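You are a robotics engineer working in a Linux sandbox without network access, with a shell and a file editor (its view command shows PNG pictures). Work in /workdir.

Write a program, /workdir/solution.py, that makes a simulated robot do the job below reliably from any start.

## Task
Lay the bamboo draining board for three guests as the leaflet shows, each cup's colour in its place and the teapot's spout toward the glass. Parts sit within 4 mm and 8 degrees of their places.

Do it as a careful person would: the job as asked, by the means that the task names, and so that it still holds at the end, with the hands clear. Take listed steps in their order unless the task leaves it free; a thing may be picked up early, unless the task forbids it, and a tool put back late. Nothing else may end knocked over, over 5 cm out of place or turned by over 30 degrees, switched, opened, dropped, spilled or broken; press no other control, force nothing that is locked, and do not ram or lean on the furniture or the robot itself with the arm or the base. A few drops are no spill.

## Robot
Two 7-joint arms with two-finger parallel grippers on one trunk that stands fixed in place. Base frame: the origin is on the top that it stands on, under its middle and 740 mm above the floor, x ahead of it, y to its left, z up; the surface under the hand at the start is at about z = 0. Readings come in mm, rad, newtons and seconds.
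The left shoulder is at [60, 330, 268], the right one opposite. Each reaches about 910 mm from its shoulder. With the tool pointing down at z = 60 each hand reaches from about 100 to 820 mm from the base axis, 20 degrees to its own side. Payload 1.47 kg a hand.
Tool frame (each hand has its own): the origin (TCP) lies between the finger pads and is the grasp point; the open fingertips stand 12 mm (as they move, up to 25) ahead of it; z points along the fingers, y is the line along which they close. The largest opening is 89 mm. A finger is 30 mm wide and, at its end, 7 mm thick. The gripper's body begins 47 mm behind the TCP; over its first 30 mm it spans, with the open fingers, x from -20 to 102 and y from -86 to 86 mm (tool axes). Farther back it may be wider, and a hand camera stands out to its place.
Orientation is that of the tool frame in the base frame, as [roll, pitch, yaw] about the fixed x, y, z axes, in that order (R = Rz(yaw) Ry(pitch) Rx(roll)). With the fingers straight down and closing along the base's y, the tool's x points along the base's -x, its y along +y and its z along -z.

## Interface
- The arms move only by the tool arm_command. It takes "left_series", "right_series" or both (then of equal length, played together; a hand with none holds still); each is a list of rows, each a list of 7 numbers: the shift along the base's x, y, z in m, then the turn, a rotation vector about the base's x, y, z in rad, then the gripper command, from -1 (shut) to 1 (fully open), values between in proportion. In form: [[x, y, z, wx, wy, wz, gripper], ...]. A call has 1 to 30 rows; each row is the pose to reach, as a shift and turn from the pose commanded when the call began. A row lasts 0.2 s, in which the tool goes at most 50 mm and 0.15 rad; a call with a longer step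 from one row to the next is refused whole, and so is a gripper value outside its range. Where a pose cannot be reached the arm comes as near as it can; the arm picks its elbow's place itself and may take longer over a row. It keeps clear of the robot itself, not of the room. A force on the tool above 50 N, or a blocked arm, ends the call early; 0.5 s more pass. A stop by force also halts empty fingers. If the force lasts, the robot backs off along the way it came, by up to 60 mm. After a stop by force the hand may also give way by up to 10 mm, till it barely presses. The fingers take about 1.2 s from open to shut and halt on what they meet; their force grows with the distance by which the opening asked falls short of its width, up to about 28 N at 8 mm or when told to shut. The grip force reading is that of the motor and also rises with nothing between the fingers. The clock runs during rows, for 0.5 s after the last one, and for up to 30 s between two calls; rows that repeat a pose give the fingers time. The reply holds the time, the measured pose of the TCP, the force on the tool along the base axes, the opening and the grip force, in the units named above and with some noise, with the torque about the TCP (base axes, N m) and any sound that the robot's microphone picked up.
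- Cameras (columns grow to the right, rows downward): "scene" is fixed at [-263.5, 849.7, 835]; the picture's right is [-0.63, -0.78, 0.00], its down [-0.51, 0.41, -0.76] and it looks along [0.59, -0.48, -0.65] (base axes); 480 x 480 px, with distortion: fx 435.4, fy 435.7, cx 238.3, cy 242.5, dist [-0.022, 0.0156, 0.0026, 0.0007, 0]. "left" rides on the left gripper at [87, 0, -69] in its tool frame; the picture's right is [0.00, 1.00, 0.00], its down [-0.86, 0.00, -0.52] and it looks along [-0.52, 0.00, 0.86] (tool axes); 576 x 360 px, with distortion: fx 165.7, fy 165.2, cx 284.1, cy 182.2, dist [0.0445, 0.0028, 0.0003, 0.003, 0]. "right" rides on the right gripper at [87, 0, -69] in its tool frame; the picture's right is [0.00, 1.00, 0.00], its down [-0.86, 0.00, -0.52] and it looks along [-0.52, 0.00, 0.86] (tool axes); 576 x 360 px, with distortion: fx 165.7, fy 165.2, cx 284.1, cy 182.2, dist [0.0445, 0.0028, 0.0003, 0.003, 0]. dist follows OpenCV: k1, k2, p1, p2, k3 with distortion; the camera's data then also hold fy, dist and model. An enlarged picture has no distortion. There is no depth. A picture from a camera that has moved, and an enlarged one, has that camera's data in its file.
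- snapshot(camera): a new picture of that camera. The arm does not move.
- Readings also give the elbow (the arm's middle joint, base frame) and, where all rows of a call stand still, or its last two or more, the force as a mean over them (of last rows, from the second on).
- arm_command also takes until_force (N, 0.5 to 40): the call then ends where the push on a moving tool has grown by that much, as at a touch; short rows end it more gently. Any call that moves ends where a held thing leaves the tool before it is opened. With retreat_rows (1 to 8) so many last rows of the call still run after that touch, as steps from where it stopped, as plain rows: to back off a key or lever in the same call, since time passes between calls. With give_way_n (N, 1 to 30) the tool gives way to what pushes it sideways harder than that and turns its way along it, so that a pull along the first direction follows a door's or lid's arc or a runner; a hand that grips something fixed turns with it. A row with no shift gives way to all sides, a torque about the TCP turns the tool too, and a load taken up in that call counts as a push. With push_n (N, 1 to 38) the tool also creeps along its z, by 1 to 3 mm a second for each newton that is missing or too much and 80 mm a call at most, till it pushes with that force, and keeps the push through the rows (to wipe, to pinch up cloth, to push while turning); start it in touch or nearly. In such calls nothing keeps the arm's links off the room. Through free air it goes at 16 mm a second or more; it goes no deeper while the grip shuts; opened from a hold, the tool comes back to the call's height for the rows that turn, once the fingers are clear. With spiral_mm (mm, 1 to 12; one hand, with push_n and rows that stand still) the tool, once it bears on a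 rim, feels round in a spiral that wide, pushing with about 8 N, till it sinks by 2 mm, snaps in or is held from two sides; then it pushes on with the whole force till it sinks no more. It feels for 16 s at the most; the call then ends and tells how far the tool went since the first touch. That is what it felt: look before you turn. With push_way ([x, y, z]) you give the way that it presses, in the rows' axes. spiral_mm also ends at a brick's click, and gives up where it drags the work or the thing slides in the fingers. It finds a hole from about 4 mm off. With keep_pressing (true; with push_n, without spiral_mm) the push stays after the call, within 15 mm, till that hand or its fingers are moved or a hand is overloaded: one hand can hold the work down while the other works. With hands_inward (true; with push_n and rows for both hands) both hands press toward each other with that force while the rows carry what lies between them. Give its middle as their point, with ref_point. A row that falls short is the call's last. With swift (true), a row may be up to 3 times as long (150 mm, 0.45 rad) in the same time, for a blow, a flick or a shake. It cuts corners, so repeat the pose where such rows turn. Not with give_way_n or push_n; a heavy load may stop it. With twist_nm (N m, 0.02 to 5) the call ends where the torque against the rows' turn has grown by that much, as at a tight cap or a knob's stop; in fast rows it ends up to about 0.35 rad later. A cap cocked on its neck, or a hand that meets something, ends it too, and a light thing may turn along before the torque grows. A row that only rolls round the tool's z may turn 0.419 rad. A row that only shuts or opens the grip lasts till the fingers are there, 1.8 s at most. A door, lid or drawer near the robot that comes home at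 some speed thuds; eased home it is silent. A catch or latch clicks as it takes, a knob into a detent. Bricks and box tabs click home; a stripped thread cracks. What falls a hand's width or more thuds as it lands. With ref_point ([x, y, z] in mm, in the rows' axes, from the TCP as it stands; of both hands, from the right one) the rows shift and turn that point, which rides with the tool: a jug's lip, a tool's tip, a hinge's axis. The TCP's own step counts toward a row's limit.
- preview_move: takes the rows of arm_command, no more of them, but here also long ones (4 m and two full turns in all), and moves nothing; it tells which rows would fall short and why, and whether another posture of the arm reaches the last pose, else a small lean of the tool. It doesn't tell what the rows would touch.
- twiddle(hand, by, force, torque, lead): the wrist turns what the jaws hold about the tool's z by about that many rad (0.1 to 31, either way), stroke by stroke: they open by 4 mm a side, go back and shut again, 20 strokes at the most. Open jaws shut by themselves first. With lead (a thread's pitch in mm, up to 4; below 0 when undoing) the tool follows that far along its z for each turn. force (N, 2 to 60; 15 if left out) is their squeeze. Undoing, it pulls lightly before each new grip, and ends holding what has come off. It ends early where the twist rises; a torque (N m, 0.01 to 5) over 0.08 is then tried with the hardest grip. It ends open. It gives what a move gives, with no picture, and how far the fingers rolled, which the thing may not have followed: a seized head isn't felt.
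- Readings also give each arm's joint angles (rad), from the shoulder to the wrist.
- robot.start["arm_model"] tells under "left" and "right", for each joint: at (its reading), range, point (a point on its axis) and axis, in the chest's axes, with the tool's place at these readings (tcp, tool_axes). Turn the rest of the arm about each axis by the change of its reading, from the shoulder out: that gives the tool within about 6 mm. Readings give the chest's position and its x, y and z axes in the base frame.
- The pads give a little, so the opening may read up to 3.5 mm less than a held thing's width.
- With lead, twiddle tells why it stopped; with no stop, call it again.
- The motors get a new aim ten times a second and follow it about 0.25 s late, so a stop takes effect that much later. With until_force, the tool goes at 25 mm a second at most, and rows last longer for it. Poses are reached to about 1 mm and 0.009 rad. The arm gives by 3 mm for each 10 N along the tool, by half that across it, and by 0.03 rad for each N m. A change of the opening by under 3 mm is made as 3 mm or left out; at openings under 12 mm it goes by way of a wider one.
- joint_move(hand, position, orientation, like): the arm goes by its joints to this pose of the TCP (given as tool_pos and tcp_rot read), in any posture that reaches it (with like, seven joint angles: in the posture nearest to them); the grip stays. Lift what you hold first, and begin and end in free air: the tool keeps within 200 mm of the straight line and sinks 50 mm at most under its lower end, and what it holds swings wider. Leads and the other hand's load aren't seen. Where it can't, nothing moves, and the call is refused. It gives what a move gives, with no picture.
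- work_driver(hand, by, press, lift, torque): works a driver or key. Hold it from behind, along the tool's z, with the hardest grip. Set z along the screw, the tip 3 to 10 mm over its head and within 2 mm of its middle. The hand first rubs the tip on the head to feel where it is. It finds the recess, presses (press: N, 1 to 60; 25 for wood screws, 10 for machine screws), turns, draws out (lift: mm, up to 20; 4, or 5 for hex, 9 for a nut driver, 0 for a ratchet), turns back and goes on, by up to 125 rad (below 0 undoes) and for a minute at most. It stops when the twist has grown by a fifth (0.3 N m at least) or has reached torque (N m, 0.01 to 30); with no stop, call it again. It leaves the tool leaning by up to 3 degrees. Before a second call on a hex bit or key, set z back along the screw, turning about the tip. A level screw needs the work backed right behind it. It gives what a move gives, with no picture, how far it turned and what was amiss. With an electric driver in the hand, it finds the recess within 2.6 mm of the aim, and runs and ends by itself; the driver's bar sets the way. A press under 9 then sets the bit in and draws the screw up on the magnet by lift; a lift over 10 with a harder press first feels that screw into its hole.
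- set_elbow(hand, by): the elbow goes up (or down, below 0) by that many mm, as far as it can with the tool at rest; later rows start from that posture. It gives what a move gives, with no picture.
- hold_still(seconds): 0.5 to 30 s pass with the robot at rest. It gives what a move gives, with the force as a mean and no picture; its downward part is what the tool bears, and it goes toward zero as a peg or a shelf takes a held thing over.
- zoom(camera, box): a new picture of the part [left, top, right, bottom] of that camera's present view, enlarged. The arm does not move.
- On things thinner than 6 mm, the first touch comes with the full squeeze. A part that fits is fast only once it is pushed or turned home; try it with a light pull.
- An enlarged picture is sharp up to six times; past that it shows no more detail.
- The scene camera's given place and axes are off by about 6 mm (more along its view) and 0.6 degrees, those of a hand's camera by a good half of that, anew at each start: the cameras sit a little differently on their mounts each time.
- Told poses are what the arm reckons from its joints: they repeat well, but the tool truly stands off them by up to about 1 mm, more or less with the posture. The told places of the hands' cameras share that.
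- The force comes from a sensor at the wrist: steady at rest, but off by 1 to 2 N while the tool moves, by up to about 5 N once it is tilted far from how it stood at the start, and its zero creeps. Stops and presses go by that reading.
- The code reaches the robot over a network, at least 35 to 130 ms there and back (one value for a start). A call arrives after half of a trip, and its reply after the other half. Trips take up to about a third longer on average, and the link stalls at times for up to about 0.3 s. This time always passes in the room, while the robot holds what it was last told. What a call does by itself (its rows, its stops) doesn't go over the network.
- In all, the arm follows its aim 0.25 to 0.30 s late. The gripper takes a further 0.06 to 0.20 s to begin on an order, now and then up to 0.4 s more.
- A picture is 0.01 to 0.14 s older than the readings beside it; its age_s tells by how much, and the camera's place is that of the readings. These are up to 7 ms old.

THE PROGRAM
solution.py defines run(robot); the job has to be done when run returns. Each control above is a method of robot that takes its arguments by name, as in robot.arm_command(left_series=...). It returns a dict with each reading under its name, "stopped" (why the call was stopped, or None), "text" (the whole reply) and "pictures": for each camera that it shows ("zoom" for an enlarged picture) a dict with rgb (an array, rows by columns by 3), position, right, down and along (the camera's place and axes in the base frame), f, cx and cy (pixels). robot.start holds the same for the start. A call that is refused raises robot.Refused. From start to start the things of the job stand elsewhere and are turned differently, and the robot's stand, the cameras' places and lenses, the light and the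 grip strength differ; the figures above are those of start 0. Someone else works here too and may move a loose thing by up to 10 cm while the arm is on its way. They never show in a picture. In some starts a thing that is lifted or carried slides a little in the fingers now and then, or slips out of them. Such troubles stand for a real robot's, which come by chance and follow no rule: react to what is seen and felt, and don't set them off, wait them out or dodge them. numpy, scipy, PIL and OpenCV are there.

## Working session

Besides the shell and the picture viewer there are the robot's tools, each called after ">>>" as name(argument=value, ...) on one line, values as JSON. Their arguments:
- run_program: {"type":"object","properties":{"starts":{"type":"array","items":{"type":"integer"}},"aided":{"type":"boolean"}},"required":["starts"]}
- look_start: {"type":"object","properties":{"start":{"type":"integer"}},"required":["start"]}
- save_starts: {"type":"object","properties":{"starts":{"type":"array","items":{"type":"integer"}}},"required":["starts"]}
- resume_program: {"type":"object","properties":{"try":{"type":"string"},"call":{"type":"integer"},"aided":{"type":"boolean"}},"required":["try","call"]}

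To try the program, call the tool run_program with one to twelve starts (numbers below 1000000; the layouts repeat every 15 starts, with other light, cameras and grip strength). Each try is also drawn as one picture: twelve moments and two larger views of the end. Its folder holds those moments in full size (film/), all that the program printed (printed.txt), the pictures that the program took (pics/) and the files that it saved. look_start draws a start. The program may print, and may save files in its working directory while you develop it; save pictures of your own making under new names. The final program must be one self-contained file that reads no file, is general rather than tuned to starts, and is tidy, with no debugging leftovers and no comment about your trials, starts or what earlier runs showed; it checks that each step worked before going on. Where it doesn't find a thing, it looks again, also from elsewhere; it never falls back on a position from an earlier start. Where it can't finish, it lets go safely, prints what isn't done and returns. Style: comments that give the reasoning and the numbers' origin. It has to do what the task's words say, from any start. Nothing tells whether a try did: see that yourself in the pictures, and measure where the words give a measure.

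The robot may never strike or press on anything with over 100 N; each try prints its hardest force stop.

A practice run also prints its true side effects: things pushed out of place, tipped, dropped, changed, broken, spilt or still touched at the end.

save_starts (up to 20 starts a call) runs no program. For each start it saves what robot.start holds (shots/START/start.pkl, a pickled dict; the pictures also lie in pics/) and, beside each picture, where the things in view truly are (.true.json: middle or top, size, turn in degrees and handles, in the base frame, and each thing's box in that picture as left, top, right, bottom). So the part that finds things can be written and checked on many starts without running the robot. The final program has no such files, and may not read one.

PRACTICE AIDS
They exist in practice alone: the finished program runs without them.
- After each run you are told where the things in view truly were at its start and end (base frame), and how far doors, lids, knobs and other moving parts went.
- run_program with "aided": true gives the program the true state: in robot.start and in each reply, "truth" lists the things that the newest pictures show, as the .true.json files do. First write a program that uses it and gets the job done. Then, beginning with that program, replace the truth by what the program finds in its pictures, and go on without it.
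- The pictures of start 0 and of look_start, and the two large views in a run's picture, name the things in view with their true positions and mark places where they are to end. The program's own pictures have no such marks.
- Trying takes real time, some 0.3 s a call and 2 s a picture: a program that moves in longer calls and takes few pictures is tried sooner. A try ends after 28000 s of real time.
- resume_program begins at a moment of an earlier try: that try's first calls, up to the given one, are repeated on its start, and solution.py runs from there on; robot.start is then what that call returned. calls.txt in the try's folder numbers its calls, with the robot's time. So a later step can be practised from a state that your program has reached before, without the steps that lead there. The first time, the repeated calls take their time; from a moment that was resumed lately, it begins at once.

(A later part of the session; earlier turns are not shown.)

```bash
cd /workdir; cat src/10_geometry.py src/20_shapes.py
```

```text
import copy
import itertools
from collections import Counter
from dataclasses import dataclass
from functools import cache, cached_property

import cv2
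import numpy as np
from scipy import fft, ndimage
from scipy.spatial import Delaunay
from scipy.spatial.transform import Rotation

# ---------------------------------------------------------------------------
# Geometry.  Lengths are in mm, angles in rad, poses are 4 x 4 matrices.
# ---------------------------------------------------------------------------

UP = np.array([0.0, 0.0, 1.0])


def pose_of(position=(0, 0, 0), turn=(0, 0, 0)):
    pose = np.eye(4)
    pose[:3, :3] = Rotation.from_rotvec(turn).as_matrix()
    pose[:3, 3] = position
    return pose


def upright(x, y, z=0.0, yaw=0.0):
    return pose_of((x, y, z), (0, 0, yaw))


def raised(pose, by):
    return upright(0, 0, by) @ pose


def apply(pose, points):
    return np.asarray(points, float) @ pose[:3, :3].T + pose[:3, 3]


def inverse(pose):
    return np.linalg.inv(pose)


def nudged(pose, step):
    """The pose shifted by step[:3] and turned about its own origin by step[3:]."""
    moved = pose_of(pose[:3, 3] + step[:3], step[3:])
    moved[:3, :3] = moved[:3, :3] @ pose[:3, :3]
    return moved


def yaw_of(pose):
    return np.arctan2(pose[1, 0], pose[0, 0])


def tilt_of(pose):
    return np.arccos(np.clip(pose[2, 2], -1, 1))


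def levelled(pose):
    return upright(*pose[:3, 3], yaw_of(pose))


def apart(a, b):
    """Distance between two poses as seen from above."""
    return np.hypot(*(a[:2, 3] - b[:2, 3]))


def wrap(angle, period=2 * np.pi):
    return (angle + period / 2) % period - period / 2


def corners(box):
    """The eight corners of a box given as (x0, x1, y0, y1, z0, z1)."""
    return np.array(list(itertools.product(box[0:2], box[2:4], box[4:6])), float)


# An outline is an array with one row for each edge point: its place, its
# tangent, and +1 / -1 / 0 for a brighter left side / right side / either.

def circle(radius, z, centre=(0, 0), bright=0, spacing=2.0):
    angle = np.linspace(0, 2 * np.pi, max(16, int(2 * np.pi * radius / spacing)), endpoint=False)
    cos, sin, one = np.cos(angle), np.sin(angle), np.ones_like(angle)
    return np.c_[centre[0] + radius * cos, centre[1] + radius * sin, z * one, -sin, cos, 0 * one, bright * one]


def segment(start, end, bright=0, spacing=2.0):
    start, end = np.array(start, float), np.array(end, float)
    length = np.linalg.norm(end - start)
    count = max(1, int(length / spacing))
    points = start + np.outer((np.arange(count) + 0.5) / count, end - start)
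    return np.c_[points, np.tile((end - start) / length, (count, 1)), np.full(count, bright)]


def polygon(ends, bright=0, spacing=2.0):
    return np.vstack([segment(a, b, bright, spacing) for a, b in zip(ends, ends[1:] + ends[:1])])


def rectangle(length, width, z, centre=(0, 0), bright=0, spacing=2.0):
    return polygon([(centre[0] + i * length / 2, centre[1] + j * width / 2, z)
                    for i, j in ((-1, -1), (1, -1), (1, 1), (-1, 1))], bright, spacing)


def carried(pose, outline):
    return np.c_[apply(pose, outline[:, :3]), outline[:, 3:6] @ pose[:3, :3].T, outline[:, 6]]



# ---------------------------------------------------------------------------
# The things of the job.  Their sizes are measured from close pictures; each
# has its origin in the middle of its foot, and z up.
# ---------------------------------------------------------------------------

@dataclass(eq=False)
class Shape:
    edges: np.ndarray        # its sharp edges
    body: list               # blocks that enclose it: (x, y, half length, half width, rounding, top, slant toward y)
    width: float = 0.0       # between the pads, as the gripper reads it
    tips: float = 0.0        # how high over its foot the fingertips go
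    period: float = 0.0      # the turn after which it looks the same; 0 if it is round
    grain: float = 1.0       # of the grid on which it is searched for
    skirt: np.ndarray = None  # edges at the foot of a wall, which show only from their right side
    tubes: np.ndarray = None  # an outline of centre lines, with a radius in the last column
    skin: np.ndarray = None  # points all over a rounded body, where its edges alone would tell too little
    plan: np.ndarray = None  # the level outline that is searched for; by default the edges level with the first
    # Of a part that has fallen over: what it is after a quarter turn of its x upward, and that shape's pose in
    # this one; and for that turn, where the pads go (x, z) and how the tool leans.
    righted: "Shape" = None
    stands: np.ndarray = None
    slant: tuple = None

    def __post_init__(self):
        if self.plan is None:
            self.plan = self.edges[self.edges[:, 2] == self.edges[:1, 2]]

    @property
    def height(self):
        return max(block[5] for block in self.body)

    @property
    def radius(self):
        return max(np.hypot(abs(x) + length, abs(y) + width) + rounding for x, y, length, width, rounding, *_ in self.body)

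    @property
    def turns(self):
        """The turns that leave it the same; of a round one, every 15 degrees."""
        return [upright(0, 0, 0, turn) for turn in np.arange(0, 6.28, self.period or np.pi / 12)]

    @cached_property
    def hulls(self):
        """For each block, points round its bottom and its top."""
        ring = circle(1.0, 0.0)[:, :2] @ pose_of(turn=(0, 0, 0.01))[:2, :2]
        return [np.array([(u, v + slant * z, z) for u, v in (x, y) + np.sign(ring) * (length, width) + rounding * ring
                          for z in (0, top)]) for x, y, length, width, rounding, top, slant in self.body]

    def with_silhouette(self, outline, pose, eye):
        """This outline less what the rounded body hides, and that body's own outline against what lies behind it."""
        sight = apply(pose, self.skin) - eye
        middle = sight.mean(axis=0)
        axes = Rotation.align_vectors([UP], [middle])[0].as_matrix()

        def flat(rays):
            return (np.linalg.norm(middle) * (rays @ axes[:2].T) / (rays @ axes[2])[:, None]).astype(np.float32)

        ring = sight[cv2.convexHull(flat(sight), returnPoints=False)[:, 0]]
        ring = np.vstack([ring, ring[0]])
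        way = np.r_[0, np.cumsum(np.linalg.norm(np.diff(flat(ring), axis=0), axis=1))]
        points = np.array([np.interp(np.arange(0, way[-1], 1.0), way, column) for column in ring.T]).T
        rays = points / np.linalg.norm(points, axis=1, keepdims=True)
        along = np.roll(rays, -1, axis=0) - np.roll(rays, 1, axis=0)
        along /= np.linalg.norm(along, axis=1, keepdims=True)
        edges = outline[:, :3] - eye
        hidden = ((edges - middle) @ middle > 0) & (Delaunay(flat(ring)).find_simplex(flat(edges)) >= 0)
        return np.vstack([outline[~hidden], np.c_[eye + points, along, np.zeros(len(points))]])

    def turned_like(self, pose, other):
        """Of the poses in which it looks the same, the one that is turned most nearly like the other."""
        turn = yaw_of(inverse(pose) @ other)
        return pose @ upright(0, 0, 0, turn - wrap(turn, self.period) if self.period else turn)

    def tube_outline(self, pose, eye):
        """Round tubes have no edges; their sides lie square to the line of sight."""
        lines = carried(pose, self.tubes)
        side = np.cross(lines[:, 3:6], lines[:, :3] - eye)
        side *= lines[:, 6:] / np.linalg.norm(side, axis=1, keepdims=True)
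        outline = np.vstack([np.c_[lines[:, :3] + sign * side, lines[:, 3:6], np.zeros(len(lines))] for sign in (-1, 1)])
        # Behind the belly they are hidden, and before it they are clay on clay.
        sight = outline[:, :3] - eye
        miss = np.linalg.norm(np.cross(sight, apply(pose, BELLY) - eye), axis=1) / np.linalg.norm(sight, axis=1)
        return outline[miss > self.width / 2 + 3]

    def outline_from(self, pose, eye):
        outlines = [carried(pose, self.edges)]
        if self.skirt is not None:
            skirt = carried(pose, self.skirt)
            sight = eye - skirt[:, :3]
            facing = (np.cross(skirt[:, 3:6], pose[:3, 2]) * sight).sum(axis=1) / np.linalg.norm(sight, axis=1)
            outlines.append(skirt[facing > 0.15])
        if self.tubes is not None:
            outlines.append(self.tube_outline(pose, eye))
        return np.vstack(outlines) if self.skin is None else self.with_silhouette(np.vstack(outlines), pose, eye)


def drum(radius, top, x=0.0, y=0.0):
    return x, y, 0.0, 0.0, radius, top, 0.0


def slab(length, width, top, x=0.0, y=0.0, slant=0.0):
    return x, y, length / 2, width / 2, 0.0, top, slant


def rim(outer, inner, z):
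    return np.vstack([circle(outer, z, spacing=1.5), circle(inner, z, spacing=1.5)])


def turned(profile):
    """Points on a round body whose outside runs through these (radius, z)."""
    return np.vstack([circle(radius, z)[:, :3] for radius, z in profile])


def fallen(shape, side, tilt):
    """A round part as it lies, tilted so far: the origin is under its middle, and x points to its top.

    In the slanted grip the pads' lower corners lie 19 mm under their middles, and once the part
    stands the camera comes down to 39 mm under the TCP, so the pads go up to 38 mm up the part.
    """
    stands = pose_of(turn=(0, tilt, 0)) @ pose_of((0, 0, -shape.height / 2))
    stands = raised(stands, -apply(stands, turned(side))[:, 2].min())
    skin, width = apply(stands, turned(side)), 2 * max(side)[0]
    widest = skin[cv2.convexHull(skin[:, :2].astype(np.float32), returnPoints=False)[:, 0]]
    widest[:, 2] = level = widest[:, 2].mean()
    edges, righted = carried(stands, shape.edges), shape
    x, _, z = apply(stands, (0, 0, min(38, shape.height)))
    if tilt > 2:
        # Bottom up, it shows its foot.  A turn of 80 degrees takes it past where it would fall back.
        edges, righted = carried(stands, circle(*side[0], spacing=0.8)), fallen(shape, side, tilt - 1.4)
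        x, stands = 0.0, stands @ inverse(righted.stands)
    return Shape(edges, [slab(2 * abs(skin[:, 0]).max(), width, skin[:, 2].max())], width=width,
                 tips=max(level - 12, 4), period=2 * np.pi * (tilt < np.pi), grain=width / 14, skin=skin,
                 plan=polygon(list(widest)), righted=righted, stands=stands, slant=(x, max(z, 23), -np.pi / 4))


def tube(joints):
    """A centre line through these (x, z, radius) in the teapot's middle plane."""
    return np.vstack([np.c_[line[:, :6], np.linspace(a[2], b[2], len(line))]
                      for a, b in zip(joints, joints[1:])
                      for line in [segment((a[0], 0, a[1]), (b[0], 0, b[1]), spacing=1.5)]])


BOARD_TOP, POCKET_FLOOR = 35.0, 29.0
BELLY = (0, 0, 28)
JAR_SIDE = [(22.4, 0), (23.4, 10), (25.8, 34), (25.4, 46), (20.6, 58), (19.1, 72.5)]
GLASS_SIDE = [(20.3, 0), (22.4, 2), (25.2, 6), (26.6, 10), (28, 18), (28.9, 27), (28, 46), (26.9, 66)]
AROMA_CUP_SIDE = [(12, 0), (14, 6), (15.4, 14), (16.2, 22), (16.5, 50)]
TASTING_CUP_SIDE = [(11.3, 0), (19, 12), (22.3, 20), (24.5, 31)]
SIEVE_SIDE = [(15, 0), (29.5, 16), (29.5, 26)]
LID_SIDE = [(14.5, 0), (21, 7), (21, 8.8), (7.1, 24.5), (4, 28.9)]
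SPOUT = [(30, 19, 6.0), (41, 26, 5.0), (46, 39, 3.9), (52, 47, 3.2)]
HANDLE = [(-40 + 12 * np.cos(angle), 29 + 12 * np.sin(angle), 2.8) for angle in np.radians(np.arange(45, 316, 15))]

# The board's x runs to the robot's right and its y away from the robot.  Its
# top is brighter than the table and than the pockets, which tells the pockets'
# rims from their floors' edges.  The drain slots are too narrow to measure by.
BOARD = Shape(np.vstack([rectangle(360, 220, BOARD_TOP, bright=1, spacing=3)]
                        + [circle(radius, BOARD_TOP, (x, 48), -1) for x, radius in ((-118, 25.2), (0, 30.2), (118, 22.2))]
                        + [rectangle(102.4, 54.4, BOARD_TOP, (x, -66), -1, 3) for x in (-113, 0, 113)]),
              [slab(360, 220, BOARD_TOP)], period=2 * np.pi, grain=3.0)

# The leaflet is an A3 sheet that leans back on a stand; its origin is the middle of its lower edge.
SHEET = [(-210, 0, 0), (210, 0, 0), (210, 134, 265), (-210, 134, 265)]
LEAFLET = Shape(polygon(SHEET, 1, 4), [slab(420, 196, 265, y=97, slant=134 / 265)], period=2 * np.pi, grain=3.0)

# The fingertips stop short of whatever the part is to stand in, and the pads cover its widest place.
JAR = Shape(circle(19.1, 72.5, spacing=1.0), [drum(26, 60), drum(20, 73)], width=50, tips=25,
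            skirt=np.vstack([circle(18, 61, bright=1, spacing=0.5), circle(20.1, 61, spacing=1.0), circle(22.4, 0, spacing=1.0)]))
REST = Shape(rim(29, 20.2, 18), [drum(29, 18)], width=58, tips=8)
GLASS = Shape(rim(26.9, 23.8, 66), [drum(29, 66)], width=58, tips=18, skin=turned(GLASS_SIDE))
TEAPOT = Shape(rim(19.9, 16.8, 50), [drum(29, 50), slab(112, 12, 50)], width=58, tips=15, period=2 * np.pi,
               tubes=np.vstack([tube(SPOUT), tube(HANDLE)]))
LID = Shape(np.vstack([circle(21, 8.8, spacing=1.0), circle(4, 28.9, spacing=1.0)]), [drum(21, 16), drum(7.5, 29)],
            width=14.5, tips=18, skirt=circle(21, 7, spacing=1.0),
            skin=turned([(5.6, 17), (7, 20), (7.1, 24.5), (4, 28.9)]))
SIEVE = Shape(rim(29.4, 26.3, 26), [drum(29.5, 26)], width=59, tips=18.5)
HOLLOWS = Shape(np.vstack([circle(13.6, 17, (-26, 0)), circle(13.6, 17, (26, 0))]), [])
COASTER = Shape(np.vstack([rectangle(99.3, 51.3, 17), HOLLOWS.edges]), [slab(100, 52, 17)],
                width=52, tips=8, period=np.pi, grain=1.5)
AROMA_CUP = Shape(rim(16.5, 13.4, 50), [drum(16.5, 50)], width=33, tips=26)
TASTING_CUP = Shape(rim(24.5, 21.4, 31), [drum(24.5, 31)], width=49, tips=18)

# A coaster that slips may land on its face.  It is turned back in two quarter turns, held 20 mm from
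# one end, and stands on the other in between; the camera is on the lower side only while it stands.
ON_END = Shape(rectangle(16.3, 51.3, 100), [slab(17, 52, 100)], width=52, tips=60, period=2 * np.pi, grain=1.5,
               skin=corners((-8.5, 8.5, -26, 26, 0, 100)),
               righted=COASTER, stands=pose_of((-8.5, 0, 50), (0, np.pi / 2, 0)), slant=(13.5, 80, np.pi / 4))
UPTURNED = Shape(rectangle(99.3, 51.3, 17), COASTER.body, width=52, tips=8, period=np.pi, grain=1.5,
                 righted=ON_END, stands=pose_of((-50, 0, 8.5), (0, np.pi / 2, 0)), slant=(30, 22, -np.pi / 4))

# A round part that tips over rests on the stretch of its side under its weight; a bowl may land on its rim as well.
LYING = {kind: [fallen(kind, side, tilt) for tilt in tilts] for kind, side, tilts in (
    (JAR, JAR_SIDE, [1.6]), (GLASS, GLASS_SIDE, [1.53]), (AROMA_CUP, AROMA_CUP_SIDE, [1.55]),
    (TASTING_CUP, TASTING_CUP_SIDE, [1.0, np.pi]), (SIEVE, SIEVE_SIDE, [0.84, np.pi]), (LID, LID_SIDE, [2.27]))}

# The robot's own stand: both arms' columns, and the camera pole with its drum and plate.
STAND = Shape(np.zeros((0, 7)), [drum(62, 340, 60, 330), drum(62, 340, 60, -330), drum(52, 75, -5),
                                 slab(202, 60, 112, -29), drum(25, 900, -10)])
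# The table is 1400 by 850 mm, with the board near its middle and a wall at its left end.
TABLE_HALF, TABLE_FRONT = 690.0, 760.0
WALL = Shape(np.zeros((0, 7)), [slab(3000, 100, 2000, y=50)])

# The guests' colours from the left, as log(green / red) and log(blue / green) inside a cup.
# A colour cast moves these by up to 0.2, under half of the way from one to another.
TINTS = {"green": (0.4, -0.38), "white": (0.0, -0.1), "blue": (0.58, 0.63)}

# The leaflet's steps in their order: the part, its shape, what it stands on,
# its foot's place on that, and how deep it sinks in there.  The teapot's x is
# its spout, and the glass lies toward the board's +x.
STEPS = ([("leaf jar", JAR, "board", (-118, 48, POCKET_FLOOR), 6),
          ("pot rest", REST, "board", (0, 48, POCKET_FLOOR), 6),
          ("glass", GLASS, "board", (118, 48, POCKET_FLOOR), 6),
          ("teapot", TEAPOT, "pot rest", (0, 0, 13), 5),
          ("sieve", SIEVE, "glass", (0, 0, 50.2), 16),
          ("lid", LID, "teapot", (0, 0, 42.6), 7)]
         + [(f"{guest} cups' coaster", COASTER, "board", (113 * (k - 1), -66, POCKET_FLOOR), 6) for k, guest in enumerate(TINTS)]
         + [(f"{guest} aroma cup", AROMA_CUP, f"{guest} cups' coaster", (-26, 0, 12.1), 5) for guest in TINTS]
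         + [(f"{guest} tasting cup", TASTING_CUP, f"{guest} cups' coaster", (26, 0, 12.1), 5) for guest in TINTS])
```

```bash
cd /workdir; cat src/30_vision.py
```

```text
# ---------------------------------------------------------------------------
# Seeing.  Everything is found by its edges: they hold under any light.
# ---------------------------------------------------------------------------

def camera_pose(picture):
    axes = np.array([picture["right"], picture["down"], picture["along"]]).T
    return pose_of(picture["position"], Rotation.from_matrix(axes).as_rotvec())


def slopes(image, blur):
    smooth = cv2.GaussianBlur(image, (0, 0), blur)
    return cv2.Sobel(smooth, cv2.CV_32F, 1, 0, scale=1 / 8), cv2.Sobel(smooth, cv2.CV_32F, 0, 1, scale=1 / 8)


def faint_slope(squares):
    """The slope at which an edge counts half.  Most pixels show plain surfaces, so the median is the grain's."""
    return 0.5 + 2.5 * np.sqrt(np.median(squares))


class View:
    """An enlarged (and so undistorted) picture of a hand camera."""

    def __init__(self, picture, tool, opening, mount):
        self.rgb = picture["rgb"]
        self.tool, self.told = tool, camera_pose(picture)
        self.camera = self.told @ mount
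        self.f, self.centre = picture["f"], np.array([picture["cx"], picture["cy"]])
        gx, gy = slopes(self.rgb.astype(np.float32), 1.0)
        self.faint = faint_slope((gx ** 2 + gy ** 2).sum(axis=2))
        self.free = np.zeros(self.rgb.shape[:2], np.uint8)
        self.free[3:-3, 3:-3] = 1
        for box in finger_boxes(opening) + HAND_BOXES[:1]:
            self.hide(self.free, apply(tool, corners(box)))

    @property
    def eye(self):
        return self.camera[:3, 3]

    def project(self, points):
        """Pixels and depths of points of the base frame."""
        local = (points - self.eye) @ self.camera[:3, :3]
        depth = local[..., 2]
        return self.centre + self.f * local[..., :2] / np.maximum(depth, 1e-3)[..., None], depth

    def hide(self, mask, points):
        """Clear the part of the mask that the hull of these points covers."""
        pixels, depth = self.project(points)
        if (depth > 5).sum() > 2:
            hull = cv2.convexHull(np.round(pixels[depth > 5]).astype(np.int32))
            cv2.fillConvexPoly(mask, hull, 0)
            cv2.polylines(mask, [hull], True, 0, 7)

    def behind(self, hulls):
        """The same view, less what the given bodies hide."""
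        other = copy.copy(self)
        other.free = self.free.copy()
        for hull in hulls:
            other.hide(other.free, hull)
        return other

    def within(self, frame):
        """The same view, for points that are given in another frame."""
        other = copy.copy(self)
        other.camera = inverse(frame) @ self.camera
        return other

    def shows(self, points):
        pixels, depth = self.project(points)
        height, width = self.free.shape
        column = np.clip(np.round(pixels[..., 0]), 0, width - 1).astype(int)
        row = np.clip(np.round(pixels[..., 1]), 0, height - 1).astype(int)
        return (depth > 10) & (self.free[row, column] > 0)

    def across(self, outline, offsets):
        """The colour slopes across and along an outline, at these pixel offsets to its side."""
        pixels = self.project(outline[:, :3])[0]
        along = self.project(outline[:, :3] + 0.1 * outline[:, 3:6])[0] - pixels
        along /= np.linalg.norm(along, axis=1, keepdims=True) + 1e-12
        left = np.c_[along[:, 1], -along[:, 0]]
        spots = (pixels[:, None] + offsets[None, :, None] * left[:, None]).astype(np.float32)
        # The slopes are worked out afresh for just this patch, since a survey holds a hundred pictures at once.
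        x0, y0 = np.maximum(spots.min(axis=(0, 1)) - 5, 0).astype(int).tolist()
        x1, y1 = (spots.max(axis=(0, 1)) + 7).astype(int)
        gx, gy = (cv2.remap(g, spots[..., 0] - x0, spots[..., 1] - y0, cv2.INTER_LINEAR)
                  for g in slopes(self.rgb[y0:y1, x0:x1].astype(np.float32), 1.0))
        return (gx * left[:, None, :1] + gy * left[:, None, 1:],
                gx * along[:, None, :1] + gy * along[:, None, 1:], left)

    def probe(self, outline, reach):
        """For each edge point in sight, the picture's nearest edge within reach (mm).

        Gives the points, how their pixels move across the edge as they move,
        the pixel offsets to the edges found, and weights.
        """
        outline = outline[self.shows(outline[:, :3])]
        if len(outline) == 0:
            return np.zeros((0, 3)), np.zeros((0, 3)), np.zeros(0), np.zeros(0)
        pixels, depth = self.project(outline[:, :3])
        span = np.clip(reach * self.f / depth, 1.5, 60)
        offsets = np.arange(-np.ceil(span.max()) - 1, np.ceil(span.max()) + 2)
        slope, _, left = self.across(outline, offsets)
        size = np.linalg.norm(slope, axis=2)
        inner = size[:, 1:-1]
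        peak = (inner >= size[:, :-2]) & (inner > size[:, 2:]) & (np.abs(offsets[1:-1]) <= span[:, None])
        peak &= slope[:, 1:-1].sum(axis=2) * outline[:, 6:] >= 0
        best = (inner * peak * np.exp(-(offsets[1:-1] / span[:, None]) ** 2)).argmax(axis=1)
        rows = np.arange(len(outline))
        before, at, after = (size[rows, best + k] for k in range(3))
        found = peak[rows, best]
        offset = offsets[best + 1] + found * 0.5 * (before - after) / np.minimum(before - 2 * at + after, -1e-9)
        ray = (pixels - self.centre) / self.f
        rate = (self.f / depth)[:, None] * np.c_[left, -(left * ray).sum(axis=1)] @ self.camera[:3, :3].T
        return outline[:, :3], rate, offset * found, found * at ** 2 / (at ** 2 + self.faint ** 2)

    def agreement(self, outline):
        """For each edge point in sight: near 1 on an edge of its direction, near 0 by chance."""
        outline = outline[self.shows(outline[:, :3])]
        if len(outline) == 0:
            return np.zeros(0)
        across, along, _ = self.across(outline, np.array([-0.5, 0.0, 0.5]))
        across, along = (across ** 2).sum(axis=(1, 2)), (along ** 2).sum(axis=(1, 2))
        return (across - along) / (across + along + 3 * self.faint ** 2)

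    def from_above(self, grid):
        """The edges on a level grid of points, and how much this picture counts at each.

        An edge is a complex number of up to unit size at twice its normal's
        angle, which makes it the same whichever side is the brighter.
        """
        step = grid[0, 1, 0] - grid[0, 0, 0]
        pixels, depth = self.project(grid)
        rise = self.eye[2] - grid[0, 0, 2]
        # Pixels to a grid step, in the direction that perspective shortens most.
        detail = step * self.f * rise / np.maximum(depth * np.linalg.norm(grid - self.eye, axis=2), 1)
        weight = ndimage.minimum_filter(self.shows(grid), 5) * np.clip(1.4 * detail - 0.4, 0, 1)
        if not weight.any():
            return 0.0, 0.0
        image = cv2.GaussianBlur(self.rgb.astype(np.float32), (0, 0), 0.4 * np.median(detail[weight > 0]))
        gx, gy = slopes(cv2.remap(image, pixels.astype(np.float32), None, cv2.INTER_LINEAR), 0.7)
        squares = (gx ** 2 + gy ** 2).sum(axis=2)
        return weight * ((gx + 1j * gy) ** 2).sum(axis=2) / (squares + faint_slope(squares[weight > 0]) ** 2), weight


def edge_map(views, grid):
    """The mean of the pictures' edges on a level grid.  Only edges at that height agree between pictures."""
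    total, weights = np.zeros(grid.shape[:2], np.complex64), np.full(grid.shape[:2], 0.3)
    for view in views:
        shown = ndimage.binary_dilation(view.shows(grid[::12, ::12]))
        if shown.any():
            part = tuple(slice(12 * cut.start, 12 * cut.stop) for cut in ndimage.find_objects(shown.astype(int))[0])
            edges, weight = view.from_above(grid[part])
            total[part] += edges
            weights[part] += weight
    return total / weights.astype(np.float32)


def search(shape, views, area, count, floor=0.0, yaws=None):
    """The likeliest poses of a shape that stands upright on a floor, within an area (x0, x1, y0, y1)."""
    step, edges = shape.grain, shape.plan
    reach = np.hypot(edges[:, 0], edges[:, 1]).max()
    margin = int(reach / step) + 4
    xs, ys = (low + step * (np.arange(fft.next_fast_len(int((high - low) / step) + 2 * margin + 1)) - margin)
              for low, high in (area[:2], area[2:]))
    grid = np.stack(np.broadcast_arrays(xs, ys[:, None], floor + edges[0, 2]), axis=2)
    spectrum = fft.fft2(edge_map(views, grid))
    if yaws is None:
        # In turns that move the farthest edge by two grid steps; a teapot's rim is round like a cup's.
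        yaws = np.arange(0, shape.period, 2 * step / reach) if shape.period and shape.tubes is None else [0.0]
    best, best_yaw = np.full(spectrum.shape, -1.0), np.zeros(spectrum.shape)
    for yaw in yaws:
        turned = carried(upright(0, 0, 0, yaw), edges)
        columns, rows = np.round(turned[:, :2] / step).astype(int).T
        template = np.zeros_like(spectrum)
        np.add.at(template, (rows, columns), -(turned[:, 3] + 1j * turned[:, 4]) ** 2)
        score = fft.ifft2(spectrum * fft.fft2(template).conj()).real
        best_yaw[score > best] = yaw
        best = np.maximum(best, score)
    best[(ys < area[2]) | (ys > area[3])] = -1
    best[:, (xs < area[0]) | (xs > area[1])] = -1
    peaks = np.argwhere((best == ndimage.maximum_filter(best, 21)) & (best > 0.05 * len(edges)))
    return [upright(xs[column], ys[row], floor, best_yaw[row, column])
            for row, column in sorted(peaks, key=lambda peak: -best[tuple(peak)])[:count]]


def robust_step(jacobian, offset, weight, spread, so_far, scale):
    """One Gauss-Newton step that disregards offsets well over scale (pixels).

    spread tells how far each unknown is likely to lie from its first guess,
    and so_far how far it has gone already.
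    """
    step, trust = np.zeros(len(spread)), weight
    for _ in range(6):
        weighted = jacobian.T * trust
        step = np.linalg.solve(weighted @ jacobian + np.diag(1 / spread ** 2),
                               weighted @ offset - so_far / spread ** 2)
        trust = weight / (1 + ((offset - jacobian @ step) / scale) ** 2) ** 2
    return step


def rigid_jacobian(points, rate, origin):
    return np.c_[rate, np.cross(points - origin, rate)]


def fit(shape, pose, views, spread, reaches=(2.5, 1.5, 1.0, 0.6)):
    """The pose, near the given one, at which a shape's edges lie on those of the pictures."""
    spread, so_far = np.maximum(spread * (1, 1, 1, 1, 1, shape.period > 0), 1e-6), np.zeros(6)
    for reach in reaches if views else ():
        points, rate, offset, weight = (np.concatenate(column) for column in zip(
            *(view.probe(shape.outline_from(pose, view.eye), reach) for view in views)))
        if weight.sum() < 5:
            break
        scale = np.maximum(0.6, 0.4 * reach * np.linalg.norm(rate, axis=1))
        step = robust_step(rigid_jacobian(points, rate, pose[:3, 3]), offset, weight, spread, so_far, scale)
        pose, so_far = nudged(pose, step), so_far + step
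    return pose


def support(shape, pose, views):
    """How well the pictures bear a pose out (0 to 1), and how much of the shape they show (1: all, once)."""
    outlines = [shape.outline_from(pose, view.eye) for view in views]
    values = np.concatenate([view.agreement(outline) for view, outline in zip(views, outlines)])
    return (values.mean() if len(values) else 0.0), len(values) / len(outlines[0])


def showing(shape, pose, views):
    return [view for view in views if view.shows(apply(pose, shape.plan[::4, :3])).any()]


def spout_turned(shape, pose, views):
    """The teapot's pose turned so that its spout and handle lie on those of the pictures."""
    def score(turned):
        values = np.concatenate([view.agreement(shape.tube_outline(turned, view.eye)) for view in views])
        return values.sum() / (len(values) + 30)
    return max((pose @ upright(0, 0, 0, yaw) for yaw in np.radians(np.arange(0, 360, 2))), key=score)


# How far a fit may go along and about x, y and z: on its floor, at any height, or tipped as well.
FLAT = np.array([3, 3, 0, 0, 0, 0.05])
UPRIGHT = np.array([3, 3, 3, 0, 0, 0.05])
ASKEW = np.array([3, 3, 3, 0.1, 0.1, 0.05])


def best_fit(shape, guesses, views, freedom, reaches=(2.5, 1.5, 1.0, 0.6)):
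    """The best pose that a fit reaches from these guesses, its support, and how much of it shows."""
    best = None, 0.0, 0.0
    for guess in guesses if views else []:
        if shape.tubes is not None:
            guess = spout_turned(shape, fit(shape, guess, views, freedom, reaches), views)
        pose = shape.turned_like(fit(shape, guess, views, freedom, reaches), guess)
        score, seen = support(shape, pose, views)
        if best[0] is None or score > best[1]:
            best = pose, score, seen
    return best


def refit_lying(shape, pose, views):
    """A fit to a part on its side easily takes one end for the other, or a shoulder for an end: try the neighbouring poses."""
    steps = [upright(*step) for step in ((0, 0, 0, np.pi), (10, 0), (-10, 0), (0, 5), (0, -5), (0, 0, 0, 0.3), (0, 0, 0, -0.3))]
    # From above, a bowl looks much the same whichever way it lies.
    best, tries = (pose, 0.0), [pose @ upright(0, 0, 0, turn) for turn in np.arange(0, shape.period + 0.1, np.pi / 4)[:8]]
    while True:
        other = best_fit(shape, [fit(shape, guess, views, 3 * FLAT, (8, 5, 3)) for guess in tries], views, ASKEW)
        if other[1] < best[1] + 0.03:
            return best[0]
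        best, tries = other, [upright(*other[0][:2, 3], pose[2, 3], yaw_of(other[0])) @ step for step in steps]


def tipped_ways(shape, pose, eye):
    """Guesses that look alike from this eye, for a part that leans on its seat's edge or has slid in the fingers.

    A rim is 3 mm wide, so a fit from farther off than 2 mm would take one of its edges for the other.
    """
    top = pose_of((0, 0, shape.edges[0, 2]))
    sight = eye - (pose @ top)[:3, 3]
    return [nudged(pose @ top, (*(sight * rise / sight[2]), *turn, 0)) @ inverse(top) for rise in (-8, -4, 0, 4, 8)
            for turn in ((0, 0), (0.15, 0), (-0.15, 0), (0, 0.15), (0, -0.15))]


def slid_ways(pose):
    """Guesses for a part that has sunk between the pads, or has been pushed up between them."""
    return [raised(pose, rise) for rise in range(-27, 21, 3)]


def swivelled_ways(pose, tool, opening):
    """Guesses for a part that has turned between the pads, about their middles or their corners."""
    hinges = [tool @ pose_of((x, 0, fingertip(opening) - 6)) for x in (-10, 0, 10)]
    return [hinge @ pose_of(turn=(0, angle, 0)) @ inverse(hinge) @ pose for hinge in hinges for angle in np.arange(-1.5, 1.6, 0.15)]


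def tint_inside(shape, pose, views):
    """A cup's colour as in TINTS.  Its rim often glares white, its inside does not."""
    points = apply(pose, np.vstack([circle(share * shape.width / 2, shape.height)[:, :3] for share in (0.2, 0.4, 0.6)]))
    colours = np.vstack([view.rgb[rows, columns] for view in views
                         for columns, rows in [np.round(view.project(points[view.shows(points)])[0]).astype(int).T]])
    colours = colours[colours.max(axis=1) < 250]
    return np.median(np.diff(np.log(colours + 10.0)), axis=0) if len(colours) else np.array(TINTS["white"])


def fit_mount(board, pose, views):
    """How a hand camera truly sits on its mount, from views of the board with the wrist turned.

    The board lies level at a known height, which gives the camera's height and
    tilt; that it must not seem to move as the wrist turns gives the rest.
    """
    # The mount is said to be off by some 4 mm and 0.35 degrees.
    spread = np.array([50, 50, 1e-6, 1e-6, 1e-6, 0.1, 4, 4, 5, 0.007, 0.007, 0.007])
    mount, so_far = np.eye(4), np.zeros(12)
    for reach in (12, 8, 6, 4, 3, 2, 1.5, 1, 0.7):
        blocks = []
        for view in views:
            view.camera = view.told @ mount
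            points, rate, offset, weight = view.probe(board.outline_from(pose, view.eye), reach)
            of_camera = -rigid_jacobian(points, rate, view.eye) @ np.kron(np.eye(2), view.told[:3, :3])
            blocks.append((np.c_[rigid_jacobian(points, rate, pose[:3, 3]), of_camera], offset, weight))
        jacobian, offset, weight = (np.concatenate(column) for column in zip(*blocks))
        scale = np.maximum(0.6, 0.4 * reach * np.linalg.norm(jacobian[:, :3], axis=1))
        step = robust_step(jacobian, offset, weight, spread, so_far, scale)
        pose, mount, so_far = nudged(pose, step[:6]), nudged(mount, step[6:]), so_far + step
    for view in views:
        view.camera = view.told @ mount
    return mount, pose
```

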